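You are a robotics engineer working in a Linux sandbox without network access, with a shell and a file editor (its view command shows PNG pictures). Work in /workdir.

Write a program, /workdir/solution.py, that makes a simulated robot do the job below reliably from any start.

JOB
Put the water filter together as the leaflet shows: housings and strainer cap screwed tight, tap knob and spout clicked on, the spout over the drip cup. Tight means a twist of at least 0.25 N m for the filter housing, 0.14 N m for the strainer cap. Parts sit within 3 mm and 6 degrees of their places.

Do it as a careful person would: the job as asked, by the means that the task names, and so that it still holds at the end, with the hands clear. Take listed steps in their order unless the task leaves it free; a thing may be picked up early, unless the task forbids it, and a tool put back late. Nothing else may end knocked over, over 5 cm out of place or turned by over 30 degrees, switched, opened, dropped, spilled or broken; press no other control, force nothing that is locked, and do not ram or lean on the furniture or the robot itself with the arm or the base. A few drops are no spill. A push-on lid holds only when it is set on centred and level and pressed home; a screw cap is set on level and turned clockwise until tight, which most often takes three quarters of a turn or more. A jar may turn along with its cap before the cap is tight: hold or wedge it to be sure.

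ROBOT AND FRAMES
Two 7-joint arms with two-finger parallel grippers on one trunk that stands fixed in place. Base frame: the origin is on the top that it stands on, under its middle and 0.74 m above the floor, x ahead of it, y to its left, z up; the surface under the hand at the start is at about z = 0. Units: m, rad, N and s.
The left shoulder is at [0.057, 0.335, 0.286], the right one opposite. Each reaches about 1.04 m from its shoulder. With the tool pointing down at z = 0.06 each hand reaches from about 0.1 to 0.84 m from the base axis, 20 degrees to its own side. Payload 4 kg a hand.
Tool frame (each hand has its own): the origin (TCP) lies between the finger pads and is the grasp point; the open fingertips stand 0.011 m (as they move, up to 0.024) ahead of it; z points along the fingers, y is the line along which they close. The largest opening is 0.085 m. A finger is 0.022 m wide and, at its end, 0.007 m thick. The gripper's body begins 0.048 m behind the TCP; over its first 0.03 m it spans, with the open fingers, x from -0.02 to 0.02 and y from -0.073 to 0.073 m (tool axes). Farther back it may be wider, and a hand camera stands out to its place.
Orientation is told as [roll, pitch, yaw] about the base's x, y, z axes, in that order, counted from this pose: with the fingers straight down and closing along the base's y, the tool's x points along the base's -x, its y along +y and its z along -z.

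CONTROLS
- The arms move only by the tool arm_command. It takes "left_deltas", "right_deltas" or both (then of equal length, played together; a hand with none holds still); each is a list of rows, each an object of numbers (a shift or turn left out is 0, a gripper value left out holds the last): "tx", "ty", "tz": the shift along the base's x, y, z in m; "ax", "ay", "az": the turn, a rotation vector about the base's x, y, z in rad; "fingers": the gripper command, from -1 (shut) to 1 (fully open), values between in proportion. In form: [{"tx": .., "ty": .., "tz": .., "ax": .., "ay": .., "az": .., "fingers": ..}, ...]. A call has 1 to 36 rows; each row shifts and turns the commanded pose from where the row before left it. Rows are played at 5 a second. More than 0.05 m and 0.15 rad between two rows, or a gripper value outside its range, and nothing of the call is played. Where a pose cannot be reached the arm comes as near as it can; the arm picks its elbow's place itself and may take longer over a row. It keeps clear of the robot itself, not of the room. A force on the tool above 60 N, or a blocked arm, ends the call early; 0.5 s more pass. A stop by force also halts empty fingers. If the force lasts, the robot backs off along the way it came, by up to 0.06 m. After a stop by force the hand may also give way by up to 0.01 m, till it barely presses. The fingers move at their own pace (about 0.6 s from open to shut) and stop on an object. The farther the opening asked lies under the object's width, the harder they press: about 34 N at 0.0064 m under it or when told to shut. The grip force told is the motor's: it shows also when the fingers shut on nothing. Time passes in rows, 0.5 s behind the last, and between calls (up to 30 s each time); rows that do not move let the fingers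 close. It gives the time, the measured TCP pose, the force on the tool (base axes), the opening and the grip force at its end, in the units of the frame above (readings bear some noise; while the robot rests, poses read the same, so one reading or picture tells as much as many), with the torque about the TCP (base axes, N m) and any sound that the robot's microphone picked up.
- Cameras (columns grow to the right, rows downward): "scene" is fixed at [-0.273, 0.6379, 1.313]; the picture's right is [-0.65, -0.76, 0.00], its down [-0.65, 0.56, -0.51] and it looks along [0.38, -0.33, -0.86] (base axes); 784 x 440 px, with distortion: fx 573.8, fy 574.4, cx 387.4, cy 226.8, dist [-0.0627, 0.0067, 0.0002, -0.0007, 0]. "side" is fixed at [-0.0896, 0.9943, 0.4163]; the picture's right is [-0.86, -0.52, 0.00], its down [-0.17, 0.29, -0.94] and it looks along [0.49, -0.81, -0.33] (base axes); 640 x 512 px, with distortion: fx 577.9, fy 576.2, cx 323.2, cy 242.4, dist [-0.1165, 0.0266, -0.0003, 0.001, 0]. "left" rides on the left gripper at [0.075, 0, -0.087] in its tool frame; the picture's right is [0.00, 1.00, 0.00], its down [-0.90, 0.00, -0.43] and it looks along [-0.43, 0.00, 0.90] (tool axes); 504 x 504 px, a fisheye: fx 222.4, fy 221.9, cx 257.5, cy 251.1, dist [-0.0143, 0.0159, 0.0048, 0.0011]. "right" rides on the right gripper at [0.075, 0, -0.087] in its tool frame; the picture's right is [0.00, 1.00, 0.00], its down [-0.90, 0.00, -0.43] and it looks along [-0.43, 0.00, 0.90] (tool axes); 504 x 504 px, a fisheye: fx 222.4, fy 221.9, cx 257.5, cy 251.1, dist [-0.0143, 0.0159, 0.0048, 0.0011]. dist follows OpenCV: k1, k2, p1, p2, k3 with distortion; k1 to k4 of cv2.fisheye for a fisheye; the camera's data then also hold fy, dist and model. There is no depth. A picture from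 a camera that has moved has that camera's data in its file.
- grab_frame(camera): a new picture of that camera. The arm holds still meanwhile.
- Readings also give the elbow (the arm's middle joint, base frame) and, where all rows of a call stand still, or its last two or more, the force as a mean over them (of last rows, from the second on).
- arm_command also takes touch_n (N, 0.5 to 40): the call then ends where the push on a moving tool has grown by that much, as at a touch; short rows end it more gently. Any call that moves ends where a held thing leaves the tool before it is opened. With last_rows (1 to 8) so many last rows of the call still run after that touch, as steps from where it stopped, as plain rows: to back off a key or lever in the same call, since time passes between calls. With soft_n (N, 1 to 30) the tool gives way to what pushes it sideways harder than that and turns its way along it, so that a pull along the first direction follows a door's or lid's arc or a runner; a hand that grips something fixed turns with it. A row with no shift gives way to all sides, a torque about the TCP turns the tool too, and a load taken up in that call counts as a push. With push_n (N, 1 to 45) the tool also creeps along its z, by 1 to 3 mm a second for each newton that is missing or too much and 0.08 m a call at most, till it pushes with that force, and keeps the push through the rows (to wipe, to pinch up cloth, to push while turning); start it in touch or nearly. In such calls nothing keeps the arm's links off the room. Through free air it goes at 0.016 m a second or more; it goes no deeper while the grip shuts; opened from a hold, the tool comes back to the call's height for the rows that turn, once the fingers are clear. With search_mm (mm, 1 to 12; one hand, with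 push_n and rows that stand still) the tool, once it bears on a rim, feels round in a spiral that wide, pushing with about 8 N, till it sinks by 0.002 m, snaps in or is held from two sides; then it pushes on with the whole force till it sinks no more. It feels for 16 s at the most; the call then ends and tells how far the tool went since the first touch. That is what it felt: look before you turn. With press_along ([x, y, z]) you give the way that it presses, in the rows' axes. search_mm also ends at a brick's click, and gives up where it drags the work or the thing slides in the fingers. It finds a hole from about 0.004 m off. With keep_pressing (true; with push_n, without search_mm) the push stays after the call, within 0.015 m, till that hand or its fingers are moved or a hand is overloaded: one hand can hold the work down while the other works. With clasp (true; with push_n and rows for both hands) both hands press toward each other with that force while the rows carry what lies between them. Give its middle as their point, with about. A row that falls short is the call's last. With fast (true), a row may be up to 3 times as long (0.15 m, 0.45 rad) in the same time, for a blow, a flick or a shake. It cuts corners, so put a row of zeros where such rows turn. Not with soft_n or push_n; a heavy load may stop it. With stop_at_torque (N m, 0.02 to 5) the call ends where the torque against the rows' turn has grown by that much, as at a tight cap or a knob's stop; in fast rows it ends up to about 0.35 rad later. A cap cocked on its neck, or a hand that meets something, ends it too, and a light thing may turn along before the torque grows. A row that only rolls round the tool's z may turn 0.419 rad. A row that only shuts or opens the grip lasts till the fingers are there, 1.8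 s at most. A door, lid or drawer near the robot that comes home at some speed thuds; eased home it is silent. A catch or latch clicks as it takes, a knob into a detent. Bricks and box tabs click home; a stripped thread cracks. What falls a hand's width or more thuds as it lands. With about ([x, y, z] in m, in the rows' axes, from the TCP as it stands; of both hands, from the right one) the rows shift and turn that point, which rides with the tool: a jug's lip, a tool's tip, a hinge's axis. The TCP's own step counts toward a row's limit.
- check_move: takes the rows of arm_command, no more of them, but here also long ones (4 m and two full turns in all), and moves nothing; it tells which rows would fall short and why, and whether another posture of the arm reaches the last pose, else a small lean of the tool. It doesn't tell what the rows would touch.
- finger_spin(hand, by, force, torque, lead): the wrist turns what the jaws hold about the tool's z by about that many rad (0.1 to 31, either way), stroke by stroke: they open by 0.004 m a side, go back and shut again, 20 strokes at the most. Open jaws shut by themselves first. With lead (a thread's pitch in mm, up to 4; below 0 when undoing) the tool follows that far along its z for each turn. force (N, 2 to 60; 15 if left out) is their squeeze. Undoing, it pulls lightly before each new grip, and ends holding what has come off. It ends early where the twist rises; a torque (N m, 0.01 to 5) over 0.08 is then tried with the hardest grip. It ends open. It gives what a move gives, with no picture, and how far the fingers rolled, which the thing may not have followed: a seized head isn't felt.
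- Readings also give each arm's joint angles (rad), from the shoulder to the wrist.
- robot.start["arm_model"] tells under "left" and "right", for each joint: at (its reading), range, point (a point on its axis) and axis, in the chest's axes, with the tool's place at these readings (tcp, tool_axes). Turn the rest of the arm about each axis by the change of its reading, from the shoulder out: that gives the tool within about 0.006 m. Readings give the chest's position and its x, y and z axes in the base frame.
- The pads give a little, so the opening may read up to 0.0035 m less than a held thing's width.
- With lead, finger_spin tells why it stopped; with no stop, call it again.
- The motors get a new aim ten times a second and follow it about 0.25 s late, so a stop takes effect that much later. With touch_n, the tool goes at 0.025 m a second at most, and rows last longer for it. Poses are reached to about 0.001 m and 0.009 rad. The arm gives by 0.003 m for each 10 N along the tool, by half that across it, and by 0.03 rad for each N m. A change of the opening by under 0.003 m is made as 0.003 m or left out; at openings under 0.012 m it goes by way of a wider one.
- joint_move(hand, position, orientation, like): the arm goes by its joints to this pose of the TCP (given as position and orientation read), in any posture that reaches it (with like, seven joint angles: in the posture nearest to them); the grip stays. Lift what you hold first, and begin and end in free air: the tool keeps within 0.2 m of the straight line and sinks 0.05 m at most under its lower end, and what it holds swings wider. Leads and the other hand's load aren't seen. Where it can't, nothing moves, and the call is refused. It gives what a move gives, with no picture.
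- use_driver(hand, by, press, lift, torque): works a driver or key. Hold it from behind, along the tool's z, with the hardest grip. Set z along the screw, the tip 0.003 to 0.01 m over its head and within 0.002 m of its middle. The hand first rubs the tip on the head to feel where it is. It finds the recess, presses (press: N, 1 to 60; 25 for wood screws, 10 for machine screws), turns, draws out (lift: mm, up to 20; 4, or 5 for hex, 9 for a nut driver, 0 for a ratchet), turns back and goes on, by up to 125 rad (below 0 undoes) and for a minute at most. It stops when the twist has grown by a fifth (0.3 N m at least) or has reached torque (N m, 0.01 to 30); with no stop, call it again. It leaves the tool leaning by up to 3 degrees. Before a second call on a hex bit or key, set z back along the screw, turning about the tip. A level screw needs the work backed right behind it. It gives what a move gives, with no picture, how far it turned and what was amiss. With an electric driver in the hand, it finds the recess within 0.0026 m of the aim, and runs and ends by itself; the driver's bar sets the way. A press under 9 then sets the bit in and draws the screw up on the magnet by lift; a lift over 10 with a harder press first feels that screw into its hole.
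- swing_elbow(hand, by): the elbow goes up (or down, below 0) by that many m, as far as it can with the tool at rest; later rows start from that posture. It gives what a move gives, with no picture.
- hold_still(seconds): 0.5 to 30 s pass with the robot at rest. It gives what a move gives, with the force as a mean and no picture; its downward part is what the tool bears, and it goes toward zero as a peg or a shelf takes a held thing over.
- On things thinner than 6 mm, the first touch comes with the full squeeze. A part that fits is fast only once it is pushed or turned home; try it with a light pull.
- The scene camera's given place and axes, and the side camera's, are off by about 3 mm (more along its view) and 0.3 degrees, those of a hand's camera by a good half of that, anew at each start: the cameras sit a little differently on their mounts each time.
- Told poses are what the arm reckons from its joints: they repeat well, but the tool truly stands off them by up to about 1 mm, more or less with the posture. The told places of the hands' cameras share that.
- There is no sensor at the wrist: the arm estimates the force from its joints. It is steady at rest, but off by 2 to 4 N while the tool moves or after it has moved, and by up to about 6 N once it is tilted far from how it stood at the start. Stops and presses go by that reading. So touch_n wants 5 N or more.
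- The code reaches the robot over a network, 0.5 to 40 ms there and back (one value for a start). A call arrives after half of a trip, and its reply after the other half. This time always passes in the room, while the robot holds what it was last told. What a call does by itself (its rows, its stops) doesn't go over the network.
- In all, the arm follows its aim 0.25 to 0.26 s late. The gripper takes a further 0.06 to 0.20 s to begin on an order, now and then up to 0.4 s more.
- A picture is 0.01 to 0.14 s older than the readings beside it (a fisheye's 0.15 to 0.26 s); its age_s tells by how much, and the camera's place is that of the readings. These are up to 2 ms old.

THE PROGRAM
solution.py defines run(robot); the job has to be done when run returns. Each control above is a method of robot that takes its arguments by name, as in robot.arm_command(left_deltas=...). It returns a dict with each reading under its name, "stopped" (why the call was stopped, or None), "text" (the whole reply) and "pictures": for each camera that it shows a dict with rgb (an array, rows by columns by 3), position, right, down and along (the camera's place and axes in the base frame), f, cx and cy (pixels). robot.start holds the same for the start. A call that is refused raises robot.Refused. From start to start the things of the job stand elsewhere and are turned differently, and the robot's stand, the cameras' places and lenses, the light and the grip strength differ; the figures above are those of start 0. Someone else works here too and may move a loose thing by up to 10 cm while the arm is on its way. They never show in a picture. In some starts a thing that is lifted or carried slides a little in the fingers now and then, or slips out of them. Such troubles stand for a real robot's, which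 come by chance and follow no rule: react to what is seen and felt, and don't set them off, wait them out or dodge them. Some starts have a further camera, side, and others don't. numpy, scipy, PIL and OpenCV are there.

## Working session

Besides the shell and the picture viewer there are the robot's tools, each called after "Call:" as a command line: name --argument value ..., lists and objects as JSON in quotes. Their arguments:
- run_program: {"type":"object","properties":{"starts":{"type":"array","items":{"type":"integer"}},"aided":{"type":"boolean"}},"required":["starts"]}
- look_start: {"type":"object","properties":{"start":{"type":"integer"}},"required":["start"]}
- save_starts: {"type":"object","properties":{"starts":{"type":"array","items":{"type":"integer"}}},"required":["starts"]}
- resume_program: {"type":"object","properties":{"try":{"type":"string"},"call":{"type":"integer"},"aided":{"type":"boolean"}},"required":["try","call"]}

Start 0 reads:
time: 0.0
left_position: [0.4159, 0.627, 0.2651]
left_orientation: [0.0, 0.0, 0.002]
left_ft_force: [0.0, 0.0, 0.0]
left_torque: [0.0, 0.0, 0.0]
left_gripper_width: 0.0853
left_gripper_force: 0.1
left_joint angles: [-0.515, 0.405, 0.271, 1.494, -0.112, 1.258, -2.344]
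left_elbow: [0.2031, 0.417, 0.672]
right_position: [0.3731, 0.0481, 0.3561]
right_orientation: [0.002, 0.0, 0.0]
right_ft_force: [0.0, 0.0, 0.0]
right_torque: [0.0, 0.0, 0.0]
right_gripper_width: 0.0853
right_gripper_force: 0.0
right_joint angles: [0.915, 0.431, 0.068, 1.148, -0.03, 1.564, 2.288]
right_elbow: [0.1719, -0.1941, 0.6679]
chest position: [0.0001, 0.0, 0.2857]
chest axes: [[1.0, 0.0004, 0.0], [-0.0004, 1.0, 0.0], [0.0, 0.0, 1.0]]
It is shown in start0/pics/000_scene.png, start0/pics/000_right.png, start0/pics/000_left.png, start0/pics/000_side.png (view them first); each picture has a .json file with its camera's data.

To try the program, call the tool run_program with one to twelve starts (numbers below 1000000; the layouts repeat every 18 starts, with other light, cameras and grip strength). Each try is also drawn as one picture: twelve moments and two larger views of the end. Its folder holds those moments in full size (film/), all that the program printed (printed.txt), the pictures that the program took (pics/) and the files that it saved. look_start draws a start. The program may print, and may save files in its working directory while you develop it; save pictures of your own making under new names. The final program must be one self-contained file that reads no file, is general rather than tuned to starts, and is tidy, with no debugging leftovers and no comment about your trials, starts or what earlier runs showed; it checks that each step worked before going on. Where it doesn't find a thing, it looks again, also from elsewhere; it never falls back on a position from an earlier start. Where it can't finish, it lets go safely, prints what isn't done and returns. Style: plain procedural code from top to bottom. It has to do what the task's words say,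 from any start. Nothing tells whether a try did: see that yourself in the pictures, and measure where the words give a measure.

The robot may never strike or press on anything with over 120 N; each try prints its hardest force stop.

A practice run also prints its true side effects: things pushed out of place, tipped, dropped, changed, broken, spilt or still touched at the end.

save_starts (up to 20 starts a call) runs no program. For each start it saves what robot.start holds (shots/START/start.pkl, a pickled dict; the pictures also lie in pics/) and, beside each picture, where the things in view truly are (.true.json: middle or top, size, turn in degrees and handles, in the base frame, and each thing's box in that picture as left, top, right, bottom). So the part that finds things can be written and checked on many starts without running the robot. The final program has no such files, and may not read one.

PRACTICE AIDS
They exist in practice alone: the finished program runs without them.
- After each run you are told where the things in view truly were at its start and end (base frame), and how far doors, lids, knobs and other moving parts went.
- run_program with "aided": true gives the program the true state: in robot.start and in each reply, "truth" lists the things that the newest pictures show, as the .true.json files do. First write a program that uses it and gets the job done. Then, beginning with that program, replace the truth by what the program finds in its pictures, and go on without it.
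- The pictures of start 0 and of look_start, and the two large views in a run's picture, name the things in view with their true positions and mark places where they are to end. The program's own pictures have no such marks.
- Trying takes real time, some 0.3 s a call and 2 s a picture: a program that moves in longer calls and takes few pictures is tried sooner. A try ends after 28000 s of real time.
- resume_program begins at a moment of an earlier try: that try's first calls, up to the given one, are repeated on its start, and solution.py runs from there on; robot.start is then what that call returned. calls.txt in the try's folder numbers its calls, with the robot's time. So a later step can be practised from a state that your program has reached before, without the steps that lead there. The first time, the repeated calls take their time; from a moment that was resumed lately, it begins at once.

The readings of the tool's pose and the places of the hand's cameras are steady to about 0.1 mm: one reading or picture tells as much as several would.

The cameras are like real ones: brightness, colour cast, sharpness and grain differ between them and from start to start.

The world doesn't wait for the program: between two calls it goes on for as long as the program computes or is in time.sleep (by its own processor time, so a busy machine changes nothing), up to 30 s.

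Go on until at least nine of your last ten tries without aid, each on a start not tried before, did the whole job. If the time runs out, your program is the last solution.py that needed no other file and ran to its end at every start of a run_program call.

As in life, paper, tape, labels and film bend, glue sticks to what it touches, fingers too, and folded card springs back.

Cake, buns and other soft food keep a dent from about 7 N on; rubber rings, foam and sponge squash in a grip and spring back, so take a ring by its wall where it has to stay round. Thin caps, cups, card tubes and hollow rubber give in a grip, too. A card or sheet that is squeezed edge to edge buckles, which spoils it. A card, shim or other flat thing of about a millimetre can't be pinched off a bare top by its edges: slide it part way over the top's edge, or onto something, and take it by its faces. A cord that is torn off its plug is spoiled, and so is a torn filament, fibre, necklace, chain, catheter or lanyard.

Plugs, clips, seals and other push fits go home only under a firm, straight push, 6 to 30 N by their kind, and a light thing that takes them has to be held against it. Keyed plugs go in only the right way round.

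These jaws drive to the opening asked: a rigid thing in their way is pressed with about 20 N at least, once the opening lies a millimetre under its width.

```bash
cd /workdir; ls -laR . | head -60; cat start0/pics/*.json
```

```text
.:
total 16
drwxr-xr-x  4 agent agent 4096 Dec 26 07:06 .
drwxr-xr-x 22 root  root  4096 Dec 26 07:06 ..
drwxr-xr-x  2 agent agent 4096 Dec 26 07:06 pics
drwxr-xr-x  3 agent agent 4096 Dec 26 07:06 start0

./pics:
total 8
drwxr-xr-x 2 agent agent 4096 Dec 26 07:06 .
drwxr-xr-x 4 agent agent 4096 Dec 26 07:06 ..

./start0:
total 12
drwxr-xr-x 3 agent agent 4096 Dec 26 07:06 .
drwxr-xr-x 4 agent agent 4096 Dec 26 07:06 ..
drwxr-xr-x 2 agent agent 4096 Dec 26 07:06 pics

./start0/pics:
total 1700
drwxr-xr-x 2 agent agent   4096 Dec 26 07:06 .
drwxr-xr-x 3 agent agent   4096 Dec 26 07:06 ..
-rw-r--r-- 1 agent agent    270 Jan  1  1970 000_left.json
-rw-r--r-- 1 agent agent 376964 Jan  1  1970 000_left.png
-rw-r--r-- 1 agent agent    268 Jan  1  1970 000_right.json
-rw-r--r-- 1 agent agent 336784 Jan  1  1970 000_right.png
-rw-r--r-- 1 agent agent    277 Jan  1  1970 000_scene.json
-rw-r--r-- 1 agent agent 483967 Jan  1  1970 000_scene.png
-rw-r--r-- 1 agent agent    278 Jan  1  1970 000_side.json
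-rw-r--r-- 1 agent agent 507403 Jan  1  1970 000_side.png
{"position": [0.341, 0.6265, 0.3526], "right": [-0.0043, 1.0, 0.0006], "down": [0.9027, 0.0036, 0.4302], "along": [0.4302, 0.0023, -0.9027], "f": 222.4, "cx": 257.5, "cy": 251.1, "fy": 221.9, "dist": [-0.0143, 0.0159, 0.0048, 0.0011], "model": "fisheye", "age_s": 0.229}{"position": [0.2973, 0.0487, 0.4429], "right": [-0.0027, 1.0, 0.0031], "down": [0.903, 0.0011, 0.4295], "along": [0.4295, 0.004, -0.903], "f": 222.4, "cx": 257.5, "cy": 251.1, "fy": 221.9, "dist": [-0.0143, 0.0159, 0.0048, 0.0011], "model": "fisheye", "age_s": 0.221}{"position": [-0.273, 0.6379, 1.313], "right": [-0.6525, -0.7578, 0.0], "down": [-0.6531, 0.5624, -0.5071], "along": [0.3842, -0.3309, -0.8619], "f": 573.8, "cx": 387.4, "cy": 226.8, "fy": 574.4, "dist": [-0.0627, 0.0067, 0.0002, -0.0007, 0], "model": "radial", "age_s": 0.029}{"position": [-0.0896, 0.9943, 0.4163], "right": [-0.8555, -0.5178, 0.0], "down": [-0.1734, 0.2865, -0.9423], "along": [0.4879, -0.8061, -0.3349], "f": 577.9, "cx": 323.2, "cy": 242.4, "fy": 576.2, "dist": [-0.1165, 0.0266, -0.0003, 0.001, 0], "model": "radial", "age_s": 0.046}
```

View /workdir/start0/pics/000_scene.png

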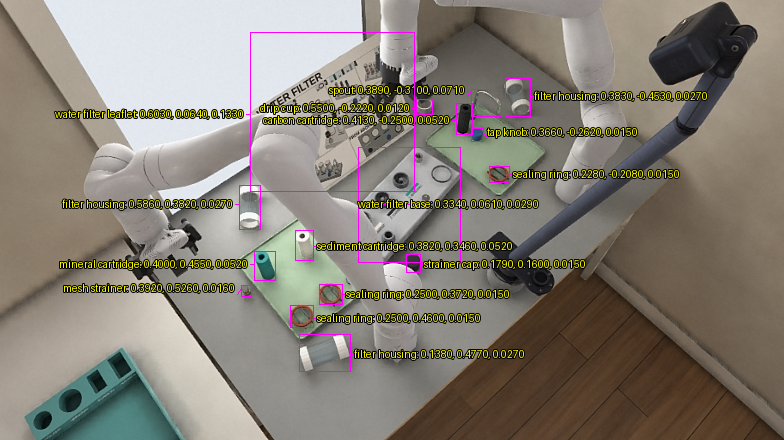

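View /workdir/start0/pics/000_right.png

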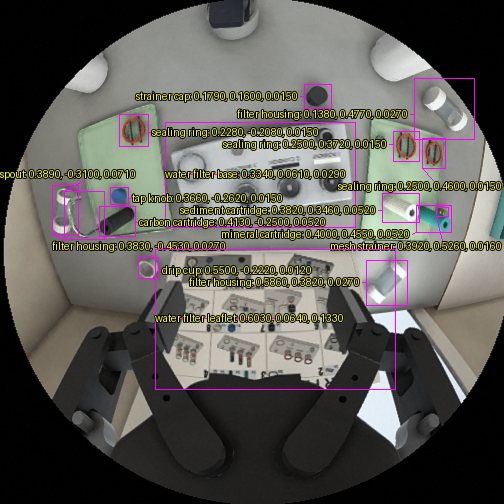

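View /workdir/start0/pics/000_left.png

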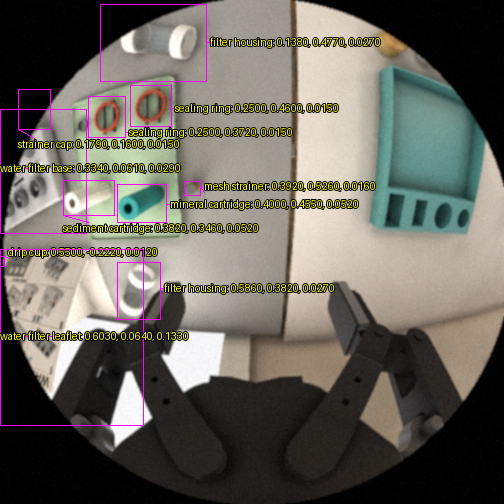

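View /workdir/start0/pics/000_side.png

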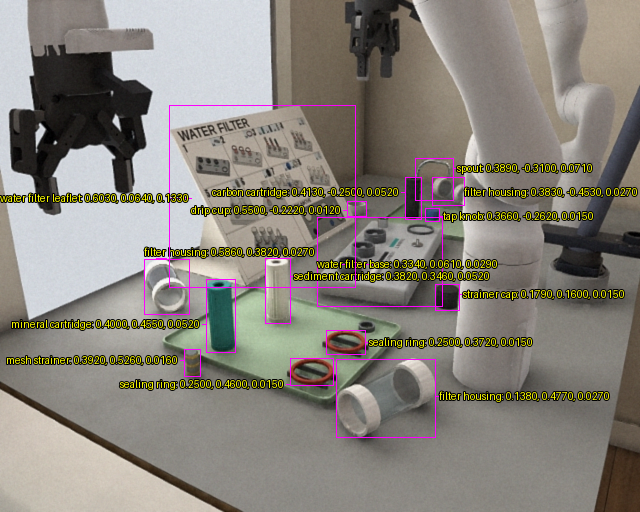

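Call:
save_starts --starts '[0,1,2,3,4,5,6,7,8,9,10,11,12,13,14,15,16,17]'

```text
shots/0: start.pkl, pics/000_scene.true.json, pics/000_right.true.json, pics/000_left.true.json, pics/000_side.true.json
shots/1: start.pkl, pics/000_scene.true.json, pics/000_right.true.json, pics/000_left.true.json, pics/000_side.true.json
shots/2: start.pkl, pics/000_scene.true.json, pics/000_right.true.json, pics/000_left.true.json, pics/000_side.true.json
shots/3: start.pkl, pics/000_scene.true.json, pics/000_right.true.json, pics/000_left.true.json, pics/000_side.true.json
shots/4: start.pkl, pics/000_scene.true.json, pics/000_right.true.json, pics/000_left.true.json, pics/000_side.true.json
shots/5: start.pkl, pics/000_scene.true.json, pics/000_right.true.json, pics/000_left.true.json, pics/000_side.true.json
shots/6: start.pkl, pics/000_scene.true.json, pics/000_right.true.json, pics/000_left.true.json, pics/000_side.true.json
shots/7: start.pkl, pics/000_scene.true.json, pics/000_right.true.json, pics/000_left.true.json, pics/000_side.true.json
shots/8: start.pkl, pics/000_scene.true.json, pics/000_right.true.json, pics/000_left.true.json, pics/000_side.true.json
shots/9: start.pkl, pics/000_scene.true.json, pics/000_right.true.json, pics/000_left.true.json, pics/000_side.true.json
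shots/10: start.pkl, pics/000_scene.true.json, pics/000_right.true.json, pics/000_left.true.json, pics/000_side.true.json
shots/11: start.pkl, pics/000_scene.true.json, pics/000_right.true.json, pics/000_left.true.json, pics/000_side.true.json
shots/12: start.pkl, pics/000_scene.true.json, pics/000_right.true.json, pics/000_left.true.json, pics/000_side.true.json
shots/13: start.pkl, pics/000_scene.true.json, pics/000_right.true.json, pics/000_left.true.json, pics/000_side.true.json
shots/14: start.pkl, pics/000_scene.true.json, pics/000_right.true.json, pics/000_left.true.json, pics/000_side.true.json
shots/15: start.pkl, pics/000_scene.true.json, pics/000_right.true.json, pics/000_left.true.json, pics/000_side.true.json
shots/16: start.pkl, pics/000_scene.true.json, pics/000_right.true.json, pics/000_left.true.json, pics/000_side.true.json
shots/17: start.pkl, pics/000_scene.true.json, pics/000_right.true.json, pics/000_left.true.json, pics/000_side.true.json
```

```bash
cd /workdir; nproc; free -g; python3 -V; python3 -c "import cv2,scipy,numpy;print(cv2.__version__,scipy.__version__,numpy.__version__)"; pip list 2>/dev/null
```

```text
2
               total        used        free      shared  buff/cache   available
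Mem:               3           0           3           0           0           3
Swap:              0           0           0
Python 3.13.15
4.12.0 1.16.1 2.3.5
```

```bash
cd /workdir; ls shots/0 shots/0/pics; cat shots/0/pics/000_right.true.json; python3 -c "
import pickle
s=pickle.load(open('shots/0/start.pkl','rb'))
for k,v in s.items():
    if k=='pictures':
        for c,p in v.items(): print(c,{a:(b if a!='rgb' else b.shape) for a,b in p.items()})
    else: print(k,repr(v))
"
```

```text
shots/0:
pics
start.pkl

shots/0/pics:
000_left.json
000_left.png
000_left.true.json
000_right.json
000_right.png
000_right.true.json
000_scene.json
000_scene.png
000_scene.true.json
000_side.json
000_side.png
000_side.true.json
{"time_s": 0.0, "things": [{"name": "water filter base", "centre": [0.334, 0.061, 0.029], "size": [0.335, 0.155, 0.058], "yaw": -79.0, "tilt": 0, "foot_top_z": [0.0, 0.058], "box": [165, 122, 355, 227]}, {"name": "sealing ring", "centre": [0.25, 0.46, 0.015], "size": [0.055, 0.055, 0.005], "yaw": -90.0, "tilt": 0, "foot_top_z": [0.012, 0.017], "box": [422, 138, 445, 168]}, {"name": "sediment cartridge", "centre": [0.382, 0.346, 0.052], "size": [0.034, 0.034, 0.095], "yaw": -55.0, "tilt": 0, "foot_top_z": [0.004, 0.099], "box": [382, 193, 419, 222]}, {"name": "sealing ring", "centre": [0.25, 0.372, 0.015], "size": [0.055, 0.055, 0.005], "yaw": -90.0, "tilt": 0, "foot_top_z": [0.012, 0.017], "box": [393, 131, 419, 161]}, {"name": "carbon cartridge", "centre": [0.413, -0.25, 0.052], "size": [0.034, 0.034, 0.095], "yaw": 2.0, "tilt": 0, "foot_top_z": [0.004, 0.099], "box": [99, 206, 135, 236]}, {"name": "sealing ring", "centre": [0.228, -0.208, 0.015], "size": [0.055, 0.055, 0.005], "yaw": -85.0, "tilt": 0, "foot_top_z": [0.012, 0.017], "box": [119, 114, 148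, 146]}, {"name": "mineral cartridge", "centre": [0.4, 0.455, 0.052], "size": [0.034, 0.034, 0.095], "yaw": -56.0, "tilt": 0, "foot_top_z": [0.004, 0.099], "box": [416, 205, 451, 232]}, {"name": "mesh strainer", "centre": [0.392, 0.526, 0.016], "size": [0.017, 0.017, 0.032], "yaw": -93.0, "tilt": 0, "foot_top_z": [0.0, 0.032], "box": [436, 207, 448, 216]}, {"name": "drip cup", "centre": [0.55, -0.222, 0.012], "size": [0.048, 0.048, 0.024], "yaw": 90.0, "tilt": 0, "foot_top_z": [0.0, 0.024], "box": [138, 257, 158, 278]}, {"name": "filter housing", "centre": [0.586, 0.382, 0.027], "size": [0.054, 0.054, 0.106], "yaw": -34.0, "tilt": 90, "foot_top_z": [0.0, 0.054], "box": [366, 260, 407, 305]}, {"name": "filter housing", "centre": [0.138, 0.477, 0.027], "size": [0.054, 0.054, 0.106], "yaw": -111.0, "tilt": 90, "foot_top_z": [0.0, 0.054], "box": [414, 78, 474, 139]}, {"name": "filter housing", "centre": [0.383, -0.453, 0.027], "size": [0.054, 0.054, 0.106], "yaw": -33.0, "tilt": 90, "foot_top_z": [0.0, 0.054], "box": [52, 185, 78, 234]}, {"name": "strainer cap", "centre": [0.179, 0.16, 0.015], "size": [0.036, 0.036, 0.03], "yaw": 72.0, "tilt": 0, "foot_top_z": [0.0, 0.03], "box": [304, 84, 331, 108]}, {"name": "spout", "centre": [0.389, -0.31, 0.071], "size": [0.022, 0.097, 0.136], "yaw": -85.0, "tilt": 2, "foot_top_z": [0.001, 0.141], "box": [64, 191, 104, 239]}, {"name": "tap knob", "centre": [0.366, -0.262, 0.015], "size": [0.032, 0.032, 0.022], "yaw": 9.0, "tilt": 0, "foot_top_z": [0.004, 0.026], "box": [110, 187, 128, 204]}, {"name": "water filter leaflet", "centre": [0.603, 0.064, 0.133], "size": [0.42, 0.193, 0.265], "yaw": -89.0, "tilt": 0, "foot_top_z": [0.0, 0.265], "box": [155, 249, 395, 389]}]}stopped None
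text 'time: 0.0\nleft_position: [0.4159, 0.627, 0.2651]\nleft_orientation: [0.0, 0.0, 0.002]\nleft_ft_force: [0.0, 0.0, 0.0]\nleft_torque: [0.0, 0.0, 0.0]\nleft_gripper_width: 0.0853\nleft_gripper_force: 0.1\nleft_joint angles: [-0.515, 0.405, 0.271, 1.494, -0.112, 1.258, -2.344]\nleft_elbow: [0.2031, 0.417, 0.672]\nright_position: [0.3731, 0.0481, 0.3561]\nright_orientation: [0.002, 0.0, 0.0]\nright_ft_force: [0.0, 0.0, 0.0]\nright_torque: [0.0, 0.0, 0.0]\nright_gripper_width: 0.0853\nright_gripper_force: 0.0\nright_joint angles: [0.915, 0.431, 0.068, 1.148, -0.03, 1.564, 2.288]\nright_elbow: [0.1719, -0.1941, 0.6679]\nchest position: [0.0001, 0.0, 0.2857]\nchest axes: [[1.0, 0.0004, 0.0], [-0.0004, 1.0, 0.0], [0.0, 0.0, 1.0]]'
time 0.0
left_position [0.4159, 0.627, 0.2651]
left_orientation [0.0, 0.0, 0.002]
left_ft_force [0.0, 0.0, 0.0]
left_torque [0.0, 0.0, 0.0]
left_gripper_width 0.0853
left_gripper_force 0.1
left_joint angles [-0.515, 0.405, 0.271, 1.494, -0.112, 1.258, -2.344]
left_elbow [0.2031, 0.417, 0.672]
right_position [0.3731, 0.0481, 0.3561]
right_orientation [0.002, 0.0, 0.0]
right_ft_force [0.0, 0.0, 0.0]
right_torque [0.0, 0.0, 0.0]
right_gripper_width 0.0853
right_gripper_force 0.0
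right_joint angles [0.915, 0.431, 0.068, 1.148, -0.03, 1.564, 2.288]
right_elbow [0.1719, -0.1941, 0.6679]
chest position [0.0001, 0.0, 0.2857]
chest axes [[1.0, 0.0004, 0.0], [-0.0004, 1.0, 0.0], [0.0, 0.0, 1.0]]
scene {'position': array([-0.273 ,  0.6379,  1.313 ]), 'right': array([-0.6525, -0.7578,  0.    ]), 'down': array([-0.6531,  0.5624, -0.5071]), 'along': array([ 0.3842, -0.3309, -0.8619]), 'f': 573.8, 'cx': 387.4, 'cy': 226.8, 'fy': 574.4, 'dist': array([-0.0627,  0.0067,  0.0002, -0.0007,  0.    ]), 'model': 'radial', 'age_s': 0.029, 'rgb': (440, 784, 3)}
right {'position': array([0.2973, 0.0487, 0.4429]), 'right': array([-0.0027,  1.    ,  0.0031]), 'down': array([0.903 , 0.0011, 0.4295]), 'along': array([ 0.4295,  0.004 , -0.903 ]), 'f': 222.4, 'cx': 257.5, 'cy': 251.1, 'fy': 221.9, 'dist': array([-0.0143,  0.0159,  0.0048,  0.0011]), 'model': 'fisheye', 'age_s': 0.221, 'rgb': (504, 504, 3)}
left {'position': array([0.341 , 0.6265, 0.3526]), 'right': array([-4.3e-03,  1.0e+00,  6.0e-04]), 'down': array([0.9027, 0.0036, 0.4302]), 'along': array([ 0.4302,  0.0023, -0.9027]), 'f': 222.4, 'cx': 257.5, 'cy': 251.1, 'fy': 221.9, 'dist': array([-0.0143,  0.0159,  0.0048,  0.0011]), 'model': 'fisheye', 'age_s': 0.229, 'rgb': (504, 504, 3)}
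side {'position': array([-0.0896,  0.9943,  0.4163]), 'right': array([-0.8555, -0.5178,  0.    ]), 'down': array([-0.1734,  0.2865, -0.9423]), 'along': array([ 0.4879, -0.8061, -0.3349]), 'f': 577.9, 'cx': 323.2, 'cy': 242.4, 'fy': 576.2, 'dist': array([-0.1165,  0.0266, -0.0003,  0.001 ,  0.    ]), 'model': 'radial', 'age_s': 0.046, 'rgb': (512, 640, 3)}
arm_model {'left': {'at': [-0.51557, 0.40509, 0.27018, 1.49313, -0.11118, 1.25856, -2.34398], 'range': [[-3.05433, 3.05433], [-2.19911, 2.19911], [-3.05433, 3.05433], [0.03491, 2.53073], [-3.05433, 3.05433], [-2.04204, 2.04204], [-3.05433, 3.05433]], 'point': [[0.06, 0.33, -0.1283], [0.0574, 0.3347, 0.0], [0.1263, 0.3811, 0.1934], [0.2029, 0.4174, 0.3861], [0.3456, 0.555, 0.3214], [0.416, 0.6271, 0.2888], [0.4162, 0.6269, 0.1213]], 'axis': [[0.0, 0.0, -1.0], [-0.493, 0.87, 0.0], [0.3428, 0.1943, 0.9191], [-0.6886, 0.7175, 0.1052], [0.6637, 0.682, -0.3073], [-0.7167, 0.6974, -0.0004], [0.0002, -0.0003, -1.0]], 'slides': [False, False, False, False, False, False, False], 'tcp': [0.4162, 0.6268, -0.0207], 'tool_axes': [[-1.0, -0.0015, -0.0002], [-0.0015, 1.0, -0.0003], [0.0002, -0.0003, -1.0]]}, 'right': {'at': [0.91455, 0.43057, 0.06807, 1.14755, -0.03002, 1.56329, 2.28882], 'range': [[-3.05433, 3.05433], [-2.19911, 2.19911], [-3.05433, 3.05433], [0.03491, 2.53073], [-3.05433, 3.05433], [-2.04204, 2.04204], [-3.05433, 3.05433]], 'point': [[0.06, -0.33, -0.1283], [0.0643, -0.3333, 0.0], [0.1229, -0.2676, 0.1912], [0.1717, -0.1938, 0.3822], [0.304, -0.0327, 0.3807], [0.3736, 0.0472, 0.38], [0.3734, 0.0476, 0.2125]], 'axis': [[0.0, 0.0, 1.0], [-0.7923, 0.6101, 0.0], [-0.2546, -0.3307, -0.9087], [-0.7528, 0.6576, -0.0284], [-0.658, -0.753, 0.0065], [-0.753, 0.6581, 0.0017], [0.0006, -0.0019, 1.0]], 'slides': [False, False, False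, False, False, False, False], 'tcp': [0.3733, 0.0479, 0.0705], 'tool_axes': [[-1.0, 0.0002, 0.0006], [0.0002, 1.0, 0.0019], [-0.0006, 0.0019, -1.0]]}}
```

```bash
cd /workdir; mkdir -p dev; cat > dev/sheet.py <<'E'
import pickle,numpy as np,cv2,json,glob
S=[pickle.load(open(f'shots/{i}/start.pkl','rb')) for i in range(18)]
for k in range(3):
    ims=[S[i]['pictures']['scene']['rgb'].copy() for i in range(6*k,6*k+6)]
    for j,im in enumerate(ims): cv2.putText(im,str(6*k+j),(5,25),0,1,(255,0,0),2)
    cv2.imwrite(f'dev/scene{k}.png',np.vstack([np.hstack(ims[2*r:2*r+2]) for r in range(3)])[...,::-1])
for i in range(18):
    th={}
    allt=[]
    for f in glob.glob(f'shots/{i}/pics/*.true.json'):
        for t in json.load(open(f))['things']:
            key=(t['name'],tuple(t['centre']))
            th[key]=t
    print('----',i,list(S[i]['pictures']),S[i]['left_position'],S[i]['right_position'],S[i]['pictures']['scene']['position'],S[i]['chest position'])
    for k in sorted(th):
        t=th[k]; print('  ',t['name'],t['centre'],t['size'],t['yaw'],t['tilt'],{a:b for a,b in t.items() if a not in('name','centre','size','yaw','tilt','box','foot_top_z')} or '')
E
python3 dev/sheet.py > dev/all.txt; head -120 dev/all.txt
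```

```text
---- 0 ['scene', 'right', 'left', 'side'] [0.4159, 0.627, 0.2651] [0.3731, 0.0481, 0.3561] [-0.273   0.6379  1.313 ] [0.0001, 0.0, 0.2857]
   carbon cartridge [0.413, -0.25, 0.052] [0.034, 0.034, 0.095] 2.0 0 
   drip cup [0.55, -0.222, 0.012] [0.048, 0.048, 0.024] 90.0 0 
   filter housing [0.138, 0.477, 0.027] [0.054, 0.054, 0.106] -111.0 90 
   filter housing [0.383, -0.453, 0.027] [0.054, 0.054, 0.106] -33.0 90 
   filter housing [0.586, 0.382, 0.027] [0.054, 0.054, 0.106] -34.0 90 
   mesh strainer [0.392, 0.526, 0.016] [0.017, 0.017, 0.032] -93.0 0 
   mineral cartridge [0.4, 0.455, 0.052] [0.034, 0.034, 0.095] -56.0 0 
   sealing ring [0.228, -0.208, 0.015] [0.055, 0.055, 0.005] -85.0 0 
   sealing ring [0.25, 0.372, 0.015] [0.055, 0.055, 0.005] -90.0 0 
   sealing ring [0.25, 0.46, 0.015] [0.055, 0.055, 0.005] -90.0 0 
   sediment cartridge [0.382, 0.346, 0.052] [0.034, 0.034, 0.095] -55.0 0 
   spout [0.389, -0.31, 0.071] [0.022, 0.097, 0.136] -85.0 2 
   strainer cap [0.179, 0.16, 0.015] [0.036, 0.036, 0.03] 72.0 0 
   tap knob [0.366, -0.262, 0.015] [0.032, 0.032, 0.022] 9.0 0 
   water filter base [0.334, 0.061, 0.029] [0.335, 0.155, 0.058] -79.0 0 
   water filter leaflet [0.603, 0.064, 0.133] [0.42, 0.193, 0.265] -89.0 0 
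---- 1 ['scene', 'right', 'left', 'side'] [0.4528, 0.6006, 0.2971] [0.3735, 0.0451, 0.2934] [0.1367 0.8823 0.8269] [0.0, -0.0001, 0.2859]
   carbon cartridge [0.285, -0.382, 0.052] [0.034, 0.034, 0.095] 104.0 0 
   drip cup [0.176, -0.005, 0.012] [0.048, 0.048, 0.024] -17.0 0 
   filter housing [0.153, -0.177, 0.027] [0.054, 0.054, 0.106] -89.0 90 
   filter housing [0.295, 0.579, 0.027] [0.054, 0.054, 0.106] 141.0 90 
   filter housing [0.58, 0.353, 0.027] [0.054, 0.054, 0.106] 75.0 90 
   mesh strainer [0.173, 0.455, 0.008] [0.017, 0.017, 0.032] -114.0 90 
   mineral cartridge [0.19, 0.547, 0.048] [0.034, 0.034, 0.095] 38.0 0 
   sealing ring [0.243, 0.364, 0.015] [0.055, 0.055, 0.005] -93.0 0 
   sealing ring [0.248, 0.452, 0.015] [0.055, 0.055, 0.005] -93.0 0 
   sealing ring [0.256, -0.239, 0.015] [0.055, 0.055, 0.005] -89.0 0 
   sediment cartridge [0.312, 0.388, 0.052] [0.034, 0.034, 0.095] 48.0 0 
   spout [0.411, -0.351, 0.071] [0.022, 0.097, 0.136] -89.0 2 
   strainer cap [0.176, 0.138, 0.015] [0.036, 0.036, 0.03] -67.0 0 
   tap knob [0.328, -0.282, 0.015] [0.032, 0.032, 0.022] 17.0 0 
   water filter base [0.35, 0.067, 0.029] [0.335, 0.155, 0.058] -92.0 0 
   water filter leaflet [0.592, 0.06, 0.133] [0.42, 0.193, 0.265] -90.0 0 
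---- 2 ['scene', 'right', 'left', 'side'] [0.4285, 0.4079, 0.3538] [0.3759, -0.0093, 0.2799] [0.2551 1.0178 0.9449] [0.0002, -0.0001, 0.2859]
   carbon cartridge [0.261, -0.502, 0.052] [0.034, 0.034, 0.095] 32.0 0 
   drip cup [0.159, -0.601, 0.012] [0.048, 0.048, 0.024] -8.0 0 
   filter housing [0.174, -0.223, 0.027] [0.054, 0.054, 0.106] 111.0 90 
   filter housing [0.199, -0.027, 0.027] [0.054, 0.054, 0.106] -103.0 90 
   filter housing [0.533, 0.216, 0.027] [0.054, 0.054, 0.106] -101.0 90 
   mesh strainer [0.326, 0.118, 0.02] [0.017, 0.017, 0.032] 24.0 0 
   mineral cartridge [0.314, 0.349, 0.048] [0.034, 0.034, 0.095] 74.0 0 
   sealing ring [0.25, -0.415, 0.015] [0.055, 0.055, 0.005] -90.0 0 
   sealing ring [0.25, 0.172, 0.015] [0.055, 0.055, 0.005] -90.0 0 
   sealing ring [0.25, 0.26, 0.015] [0.055, 0.055, 0.005] -90.0 0 
   sediment cartridge [0.359, 0.172, 0.052] [0.034, 0.034, 0.095] 175.0 0 
   spout [0.403, -0.53, 0.071] [0.022, 0.097, 0.136] -90.0 2 
   strainer cap [0.581, 0.334, 0.015] [0.036, 0.036, 0.03] 52.0 0 
   tap knob [0.333, -0.411, 0.015] [0.032, 0.032, 0.022] -100.0 0 
   water filter base [0.342, -0.14, 0.029] [0.335, 0.155, 0.058] -90.0 0 
   water filter leaflet [0.604, -0.091, 0.133] [0.42, 0.193, 0.265] -91.0 0 
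---- 3 ['scene', 'right', 'left', 'side'] [0.3524, 0.2949, 0.3512] [0.4487, -0.0998, 0.2876] [-0.1475  0.4748  0.9598] [0.0002, 0.0002, 0.2857]
   carbon cartridge [0.202, -0.227, 0.048] [0.034, 0.034, 0.095] -155.0 0 
   drip cup [0.299, -0.541, 0.016] [0.048, 0.048, 0.024] -115.0 0 
   filter housing [0.211, 0.367, 0.027] [0.054, 0.054, 0.106] -34.0 90 
   filter housing [0.31, -0.665, 0.027] [0.054, 0.054, 0.106] -14.0 90 
   filter housing [0.384, 0.37, 0.027] [0.054, 0.054, 0.106] -1.0 90 
   mesh strainer [0.454, 0.096, 0.02] [0.017, 0.017, 0.032] -42.0 0 
   mineral cartridge [0.174, -0.12, 0.048] [0.034, 0.034, 0.095] -4.0 0 
   sealing ring [0.242, 0.25, 0.015] [0.055, 0.055, 0.005] -88.0 0 
   sealing ring [0.245, 0.162, 0.015] [0.055, 0.055, 0.005] -88.0 0 
   sealing ring [0.25, -0.415, 0.015] [0.055, 0.055, 0.005] -90.0 0 
   sediment cartridge [0.343, 0.197, 0.052] [0.034, 0.034, 0.095] -175.0 0 
   spout [0.403, -0.53, 0.071] [0.022, 0.097, 0.136] -90.0 2 
   strainer cap [0.406, 0.257, 0.019] [0.036, 0.036, 0.03] -25.0 0 
   tap knob [0.371, -0.467, 0.015] [0.032, 0.032, 0.022] 4.0 0 
   water filter base [0.343, -0.148, 0.029] [0.335, 0.155, 0.058] -87.0 0 
   water filter leaflet [0.603, -0.087, 0.133] [0.42, 0.193, 0.265] -89.0 0 
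---- 4 ['scene', 'right', 'left', 'side'] [0.4369, 0.1439, 0.2669] [0.4226, -0.182, 0.3294] [-0.2778 -0.6273  0.9871] [0.0001, 0.0, 0.2858]
   carbon cartridge [0.213, -0.635, 0.052] [0.034, 0.034, 0.095] 150.0 0 
   drip cup [0.557, -0.558, 0.012] [0.048, 0.048, 0.024] 136.0 0 
   filter housing [0.282, 0.347, 0.027] [0.054, 0.054, 0.106] 170.0 90 
   filter housing [0.323, 0.256, 0.031] [0.054, 0.054, 0.106] 153.0 90 
   filter housing [0.357, -0.541, 0.031] [0.054, 0.054, 0.106] -171.0 90 
   mesh strainer [0.521, 0.227, 0.016] [0.017, 0.017, 0.032] 33.0 0 
   mineral cartridge [0.108, -0.032, 0.048] [0.034, 0.034, 0.095] 41.0 0 
   sealing ring [0.175, -0.502, 0.015] [0.055, 0.055, 0.005] -87.0 0 
   sealing ring [0.191, 0.161, 0.015] [0.055, 0.055, 0.005] -91.0 0 
   sealing ring [0.193, 0.249, 0.015] [0.055, 0.055, 0.005] -91.0 0 
   sediment cartridge [0.284, 0.172, 0.052] [0.034, 0.034, 0.095] -91.0 0 
   spout [0.334, -0.608, 0.071] [0.022, 0.097, 0.136] -87.0 2 
   strainer cap [0.162, -0.123, 0.015] [0.036, 0.036, 0.03] 49.0 0 
   tap knob [0.263, -0.508, 0.015] [0.032, 0.032, 0.022] -161.0 0 
   water filter base [0.287, -0.172, 0.029] [0.335, 0.155, 0.058] -88.0 0 
   water filter leaflet [0.516, -0.204, 0.133] [0.42, 0.193, 0.265] -89.0 0 
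---- 5 ['scene', 'right', 'left', 'side'] [0.4338, 0.1523, 0.3445] [0.4837, -0.248, 0.276] [-0.3232  0.3863  0.8333] [-0.0001, 0.0001, 0.2859]
   carbon cartridge [0.187, -0.337, 0.048] [0.034, 0.034, 0.095] -14.0 0 
   drip cup [0.166, -0.228, 0.012] [0.048, 0.048, 0.024] -89.0 0 
   filter housing [0.156, -0.06, 0.027] [0.054, 0.054, 0.106] 177.0 90 
   filter housing [0.406, 0.225, 0.031] [0.054, 0.054, 0.106] -143.0 90 
   filter housing [0.438, -0.48, 0.031] [0.054, 0.054, 0.106] -177.0 90 
   mesh strainer [0.552, 0.222, 0.016] [0.017, 0.017, 0.032] 22.0 0 
   mineral cartridge [0.087, 0.029, 0.048] [0.034, 0.034, 0.095] 20.0 0 
   sealing ring [0.25, 0.172, 0.015] [0.055, 0.055, 0.005] -90.0 0 
   sealing ring [0.25, 0.26, 0.015] [0.055, 0.055, 0.005] -90.0 0 
   sealing ring [0.258, -0.449, 0.015] [0.055, 0.055, 0.005] -91.0 0 
   sediment cartridge [0.354, 0.216, 0.052] [0.034, 0.034, 0.095] 34.0 0 
   spout [0.409, -0.567, 0.071] [0.022, 0.097, 0.136] -91.0 2 
   strainer cap [0.451, 0.131, 0.019] [0.036, 0.036, 0.03] 32.0 0 
   tap knob [0.361, -0.505, 0.015] [0.032, 0.032, 0.022] -114.0 0 
   water filter base [0.342, -0.14, 0.029] [0.335, 0.155, 0.058] -90.0 0 
   water filter leaflet [0.595, -0.13, 0.133] [0.42, 0.193, 0.265] -91.0 0 
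---- 6 ['scene', 'right', 'left', 'side'] [0.4783, 0.5061, 0.3587] [0.3732, -0.0471, 0.3164] [-0.1823  0.4608  1.0237] [0.0001, 0.0, 0.2858]
   carbon cartridge [0.267, -0.495, 0.052] [0.034, 0.034, 0.095] 45.0 0 
   drip cup [0.556, -0.521, 0.012] [0.048, 0.048, 0.024] 163.0 0 
   filter housing [0.302, 0.0, 0.027] [0.054, 0.054, 0.106] 125.0 90 
   filter housing [0.383, -0.67, 0.027] [0.054, 0.054, 0.106] 39.0 90 
   filter housing [0.408, 0.373, 0.027] [0.054, 0.054, 0.106] 172.0 90 
   mesh strainer [0.392, -0.021, 0.016] [0.017, 0.017, 0.032] -121.0 0 
   mineral cartridge [0.43, 0.12, 0.052] [0.034, 0.034, 0.095] 162.0 0 
   sealing ring [0.25, -0.415, 0.015] [0.055, 0.055, 0.005] -90.0 0 
   sealing ring [0.25, 0.172, 0.015] [0.055, 0.055, 0.005] -90.0 0 
   sealing ring [0.25, 0.26, 0.015] [0.055, 0.055, 0.005] -90.0 0 
   sediment cartridge [0.319, 0.213, 0.052] [0.034, 0.034, 0.095] 40.0 0 
   spout [0.403, -0.53, 0.071] [0.022, 0.097, 0.136] -90.0 2 
   strainer cap [0.3, 0.376, 0.015] [0.036, 0.036, 0.03] 3.0 0 
   tap knob [0.336, -0.418, 0.015] [0.032, 0.032, 0.022] 12.0 0 
   water filter base [0.295, -0.163, 0.029] [0.335, 0.155, 0.058] 178.0 0 
   water filter leaflet [0.592, -0.14, 0.133] [0.42, 0.193, 0.265] -90.0 0 
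---- 7 ['scene', 'right', 'left', 'side'] [0.4597, 0.5956, 0.2641] [0.3741, 0.0407, 0.3018] [-0.6892  0.8714  0.9857] [-0.0002, -0.0, 0.286]
```

```bash
cd /workdir; sed -n 120,400p dev/all.txt | sed 's/\[0.0[0-9]*, 0.0[0-9]*, 0.[0-9]*\] \(-\?[0-9.]* [0-9]* \)$/\1/'
```

```text
---- 7 ['scene', 'right', 'left', 'side'] [0.4597, 0.5956, 0.2641] [0.3741, 0.0407, 0.3018] [-0.6892  0.8714  0.9857] [-0.0002, -0.0, 0.286]
   carbon cartridge [0.222, -0.431, 0.052] 64.0 0 
   drip cup [0.319, -0.502, 0.012] 93.0 0 
   filter housing [0.076, 0.152, 0.027] 64.0 90 
   filter housing [0.333, -0.303, 0.031] -102.0 90 
   filter housing [0.405, 0.264, 0.031] 2.0 90 
   mesh strainer [0.472, 0.455, 0.016] -25.0 0 
   mineral cartridge [0.443, 0.084, 0.048] 3.0 0 
   sealing ring [0.246, -0.308, 0.015] -89.0 0 
   sealing ring [0.25, 0.272, 0.015] -90.0 0 
   sealing ring [0.25, 0.36, 0.015] -90.0 0 
   sediment cartridge [0.331, 0.316, 0.052] -77.0 0 
   spout [0.401, -0.419, 0.071] -89.0 2 
   strainer cap [0.376, 0.479, 0.015] 58.0 0 
   tap knob [0.289, -0.422, 0.015] 147.0 0 
   water filter base [0.289, -0.021, 0.029] [0.335, 0.155, 0.058] 90.0 0 
   water filter leaflet [0.604, -0.071, 0.133] [0.42, 0.193, 0.265] -89.0 0 
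---- 8 ['scene', 'right', 'left', 'side'] [0.4744, 0.4162, 0.2944] [0.3715, -0.0586, 0.3056] [0.2054 0.6744 0.8369] [-0.0, 0.0, 0.2858]
   carbon cartridge [0.548, -0.328, 0.048] -166.0 0 
   drip cup [0.149, -0.263, 0.012] 48.0 0 
   filter housing [0.397, 0.433, 0.027] 0.0 90 
   filter housing [0.409, -0.394, 0.031] -88.0 90 
   filter housing [0.424, 0.292, 0.031] -178.0 90 
   mesh strainer [0.297, 0.201, 0.02] 171.0 0 
   mineral cartridge [0.602, 0.31, 0.048] 40.0 0 
   sealing ring [0.25, -0.315, 0.015] -90.0 0 
   sealing ring [0.25, 0.272, 0.015] -90.0 0 
   sealing ring [0.25, 0.36, 0.015] -90.0 0 
   sediment cartridge [0.348, 0.297, 0.052] -104.0 0 
   spout [0.403, -0.43, 0.071] -90.0 2 
   strainer cap [0.2, -0.11, 0.015] 86.0 0 
   tap knob [0.342, -0.332, 0.015] -74.0 0 
   water filter base [0.352, -0.013, 0.029] [0.335, 0.155, 0.058] -91.0 0 
   water filter leaflet [0.6, -0.04, 0.133] [0.42, 0.193, 0.265] -89.0 0 
---- 9 ['scene', 'right', 'left', 'side'] [0.4598, 0.2895, 0.2713] [0.4362, -0.1463, 0.3567] [0.3485 0.7553 0.8044] [0.0001, -0.0001, 0.2858]
   carbon cartridge [0.176, -0.253, 0.048] -171.0 0 
   cartridge tray [0.342, 0.19, 0.006] [0.22, 0.28, 0.012] -90.0 0 
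   drip cup [0.236, -0.495, 0.016] 31.0 0 
   filter housing [0.146, 0.026, 0.027] 112.0 90 
   filter housing [0.373, 0.372, 0.027] -167.0 90 
   filter housing [0.52, -0.643, 0.027] -56.0 90 
   mesh strainer [0.342, 0.039, 0.016] 174.0 0 
   mineral cartridge [0.502, 0.229, 0.048] 78.0 0 
   sealing ring [0.25, -0.415, 0.015] -90.0 0 
   sealing ring [0.25, 0.172, 0.015] -90.0 0 
   sealing ring [0.25, 0.26, 0.015] -90.0 0 
   sediment cartridge [0.327, 0.168, 0.052] 170.0 0 
   spout [0.403, -0.53, 0.071] -90.0 2 
   strainer cap [0.173, -0.159, 0.015] -117.0 0 
   tap knob [0.342, -0.47, 0.015] -90.0 0 
   water filter base [0.337, -0.167, 0.029] [0.335, 0.155, 0.058] 91.0 0 
---- 10 ['scene', 'right', 'left', 'side'] [0.4047, 0.218, 0.282] [0.4339, -0.153, 0.2571] [-0.1161  0.3034  0.9753] [0.0001, -0.0002, 0.2858]
   carbon cartridge [0.276, -0.372, 0.048] 97.0 0 
   drip cup [0.348, -0.323, 0.012] 170.0 0 
   filter housing [0.356, 0.001, 0.027] 61.0 90 
   filter housing [0.406, -0.465, 0.031] 16.0 90 
   filter housing [0.452, 0.157, 0.031] -87.0 90 
   mesh strainer [0.29, 0.339, 0.016] 178.0 0 
   mineral cartridge [0.256, -0.002, 0.048] 8.0 0 
   sealing ring [0.199, -0.46, 0.015] -80.0 0 
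   sealing ring [0.25, 0.172, 0.015] -90.0 0 
   sealing ring [0.25, 0.26, 0.015] -90.0 0 
   sediment cartridge [0.342, 0.185, 0.052] -90.0 0 
   spout [0.368, -0.548, 0.071] -80.0 2 
   strainer cap [0.56, 0.302, 0.015] 148.0 0 
   tap knob [0.321, -0.471, 0.015] -123.0 0 
   water filter base [0.29, -0.172, 0.029] [0.335, 0.155, 0.058] 174.0 0 
   water filter leaflet [0.589, -0.156, 0.133] [0.42, 0.193, 0.265] -87.0 0 
---- 11 ['scene', 'right', 'left', 'side'] [0.4519, 0.3019, 0.2533] [0.3756, -0.0259, 0.3593] [-0.0971  0.3363  1.0009] [0.0, -0.0, 0.2858]
   carbon cartridge [0.538, -0.541, 0.048] -123.0 0 
   cartridge tray [0.342, 0.19, 0.006] [0.22, 0.28, 0.012] -90.0 0 
   drip cup [0.11, -0.535, 0.012] 131.0 0 
   filter housing [0.159, -0.223, 0.027] -39.0 90 
   filter housing [0.423, 0.253, 0.031] -98.0 90 
   filter housing [0.59, 0.192, 0.027] 37.0 90 
   mesh strainer [0.442, 0.194, 0.02] -121.0 0 
   mineral cartridge [0.412, 0.129, 0.052] -48.0 0 
   sealing ring [0.25, -0.415, 0.015] -90.0 0 
   sealing ring [0.25, 0.172, 0.015] -90.0 0 
   sealing ring [0.25, 0.26, 0.015] -90.0 0 
   sediment cartridge [0.334, 0.237, 0.052] 71.0 0 
   spout [0.403, -0.53, 0.071] -90.0 2 
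   strainer cap [0.306, 0.386, 0.015] -47.0 0 
   tap knob [0.365, -0.473, 0.015] -81.0 0 
   water filter base [0.335, -0.141, 0.029] [0.335, 0.155, 0.058] -88.0 0 
---- 12 ['scene', 'right', 'left', 'side'] [0.4742, 0.2672, 0.3208] [0.4455, -0.1134, 0.3186] [-0.1385  0.4632  0.7305] [0.0, -0.0, 0.2858]
   carbon cartridge [0.457, -0.299, 0.048] -178.0 0 
   drip cup [0.404, -0.435, 0.016] 22.0 0 
   filter housing [0.166, -0.057, 0.027] 143.0 90 
   filter housing [0.173, -0.298, 0.027] 81.0 90 
   filter housing [0.562, 0.169, 0.027] 74.0 90 
   mesh strainer [0.087, 0.104, 0.016] 129.0 0 
   mineral cartridge [0.426, 0.112, 0.052] -31.0 0 
   sealing ring [0.214, -0.469, 0.015] -80.0 0 
   sealing ring [0.25, 0.172, 0.015] -90.0 0 
   sealing ring [0.25, 0.26, 0.015] -90.0 0 
   sediment cartridge [0.321, 0.172, 0.052] -88.0 0 
   spout [0.385, -0.555, 0.071] -80.0 2 
   strainer cap [0.115, 0.045, 0.015] -132.0 0 
   tap knob [0.353, -0.514, 0.015] 115.0 0 
   water filter base [0.342, -0.14, 0.029] [0.335, 0.155, 0.058] -90.0 0 
   water filter leaflet [0.592, -0.14, 0.133] [0.42, 0.193, 0.265] -90.0 0 
---- 13 ['scene', 'right', 'left', 'side'] [0.4063, 0.2155, 0.3217] [0.536, -0.0873, 0.2668] [-0.2249  0.3529  0.862 ] [-0.0001, -0.0002, 0.286]
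   carbon cartridge [0.226, -0.584, 0.052] -151.0 0 
   drip cup [0.598, -0.448, 0.012] 55.0 0 
   filter housing [0.139, -0.115, 0.027] -4.0 90 
   filter housing [0.388, -0.687, 0.027] 164.0 90 
   filter housing [0.451, 0.291, 0.027] -11.0 90 
   mesh strainer [0.249, 0.035, 0.02] 19.0 0 
   mineral cartridge [0.411, 0.145, 0.052] -172.0 0 
   sealing ring [0.218, 0.113, 0.015] -92.0 0 
   sealing ring [0.22, 0.201, 0.015] -92.0 0 
   sealing ring [0.25, -0.465, 0.015] -90.0 0 
   sediment cartridge [0.294, 0.094, 0.052] 7.0 0 
   spout [0.403, -0.58, 0.071] -90.0 2 
   strainer cap [0.516, 0.143, 0.015] 35.0 0 
   tap knob [0.285, -0.521, 0.015] 1.0 0 
   water filter base [0.342, -0.174, 0.029] [0.335, 0.155, 0.058] -91.0 0 
   water filter leaflet [0.606, -0.186, 0.133] [0.42, 0.193, 0.265] -90.0 0 
---- 14 ['scene', 'right', 'left', 'side'] [0.5012, 0.3171, 0.3236] [0.4432, -0.1234, 0.3365] [-0.0619  0.3352  0.9956] [0.0001, -0.0001, 0.2857]
   carbon cartridge [0.078, -0.439, 0.048] -49.0 0 
   drip cup [0.268, -0.62, 0.016] -118.0 0 
   filter housing [0.366, 0.116, 0.031] -129.0 90 
   filter housing [0.382, -0.558, 0.031] -168.0 90 
   filter housing [0.534, 0.135, 0.027] 60.0 90 
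   mesh strainer [0.236, 0.023, 0.02] -131.0 0 
   mineral cartridge [0.325, 0.342, 0.048] 110.0 0 
   sealing ring [0.181, 0.109, 0.015] -98.0 0 
   sealing ring [0.193, 0.196, 0.015] -98.0 0 
   sealing ring [0.23, -0.497, 0.015] -93.0 0 
   sediment cartridge [0.274, 0.109, 0.052] -98.0 0 
   spout [0.375, -0.621, 0.071] -93.0 2 
   strainer cap [0.372, 0.012, 0.019] -143.0 0 
   tap knob [0.328, -0.539, 0.015] -27.0 0 
   water filter base [0.268, -0.213, 0.029] [0.335, 0.155, 0.058] 74.0 0 
   water filter leaflet [0.548, -0.21, 0.133] [0.42, 0.193, 0.265] -88.0 0 
---- 15 ['scene', 'right', 'left', 'side'] [0.4342, 0.3279, 0.33] [0.3735, -0.0432, 0.3017] [-0.1014  0.4877  0.7953] [-0.0001, -0.0, 0.2857]
   carbon cartridge [0.541, -0.389, 0.048] -47.0 0 
   drip cup [0.132, -0.453, 0.012] -137.0 0 
   filter housing [0.341, 0.226, 0.03] -82.0 90 
   filter housing [0.432, -0.41, 0.057] -90.0 0 
   filter housing [0.451, 0.125, 0.057] 16.0 0 
   mesh strainer [0.526, 0.124, 0.016] -124.0 0 
   mineral cartridge [0.525, 0.216, 0.048] 50.0 0 
   sealing ring [0.25, -0.415, 0.015] -90.0 0 
   sealing ring [0.25, 0.172, 0.015] -90.0 0 
   sealing ring [0.25, 0.26, 0.015] -90.0 0 
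   sediment cartridge [0.342, 0.184, 0.052] -90.0 0 
   spout [0.403, -0.53, 0.071] -90.0 2 
   strainer cap [0.063, 0.071, 0.015] 144.0 0 
   tap knob [0.313, -0.477, 0.015] 167.0 0 
   water filter base [0.302, -0.152, 0.029] [0.335, 0.155, 0.058] -56.0 0 
   water filter leaflet [0.6, -0.126, 0.133] [0.42, 0.193, 0.265] -90.0 0 
---- 16 ['scene', 'right', 'left', 'side'] [0.4223, 0.3426, 0.3466] [0.4553, -0.0617, 0.2527] [-0.1437  0.3733  1.0016] [-0.0, 0.0001, 0.2857]
   carbon cartridge [0.186, -0.671, 0.048] 164.0 0 
   drip cup [0.357, -0.67, 0.012] -171.0 0 
   filter housing [0.379, 0.191, 0.031] -86.0 90 
   filter housing [0.42, 0.312, 0.027] 159.0 90 
   filter housing [0.501, -0.496, 0.027] 67.0 90 
   mesh strainer [0.172, -0.103, 0.016] -5.0 0 
   mineral cartridge [0.069, 0.212, 0.048] 90.0 0 
   sealing ring [0.194, -0.43, 0.015] -96.0 0 
   sealing ring [0.2, 0.122, 0.015] -90.0 0 
   sealing ring [0.2, 0.21, 0.015] -90.0 0 
   sediment cartridge [0.292, 0.135, 0.052] -90.0 0 
   spout [0.334, -0.56, 0.071] -96.0 2 
   strainer cap [0.555, 0.184, 0.015] 100.0 0 
   tap knob [0.262, -0.49, 0.015] 177.0 0 
   water filter base [0.297, -0.166, 0.029] [0.335, 0.155, 0.058] -83.0 0 
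   water filter leaflet [0.551, -0.134, 0.133] [0.42, 0.193, 0.265] -89.0 0 
---- 17 ['scene', 'right', 'left', 'side'] [0.4877, 0.3402, 0.2689] [0.4387, -0.1386, 0.2835] [0.5086 0.7173 0.7377] [0.0, -0.0, 0.2859]
   carbon cartridge [0.05, -0.603, 0.048] -119.0 0 
   drip cup [0.1, -0.431, 0.012] -22.0 0 
   filter housing [0.374, 0.064, 0.031] 179.0 90 
   filter housing [0.489, 0.161, 0.027] -125.0 90 
   filter housing [0.547, -0.534, 0.027] 95.0 90 
   mesh strainer [0.059, -0.129, 0.016] 74.0 0 
   mineral cartridge [0.068, 0.048, 0.048] -93.0 0 
   sealing ring [0.2, -0.465, 0.015] -90.0 0 
   sealing ring [0.2, 0.122, 0.015] -90.0 0 
   sealing ring [0.2, 0.21, 0.015] -90.0 0 
   sediment cartridge [0.305, 0.105, 0.052] 75.0 0 
   spout [0.353, -0.58, 0.071] -90.0 2 
   strainer cap [0.307, 0.331, 0.015] -50.0 0 
   tap knob [0.261, -0.551, 0.015] -4.0 0 
   water filter base [0.254, -0.192, 0.029] [0.335, 0.155, 0.058] 100.0 0 
   water filter leaflet [0.542, -0.19, 0.133] [0.42, 0.193, 0.265] -90.0 0 
```

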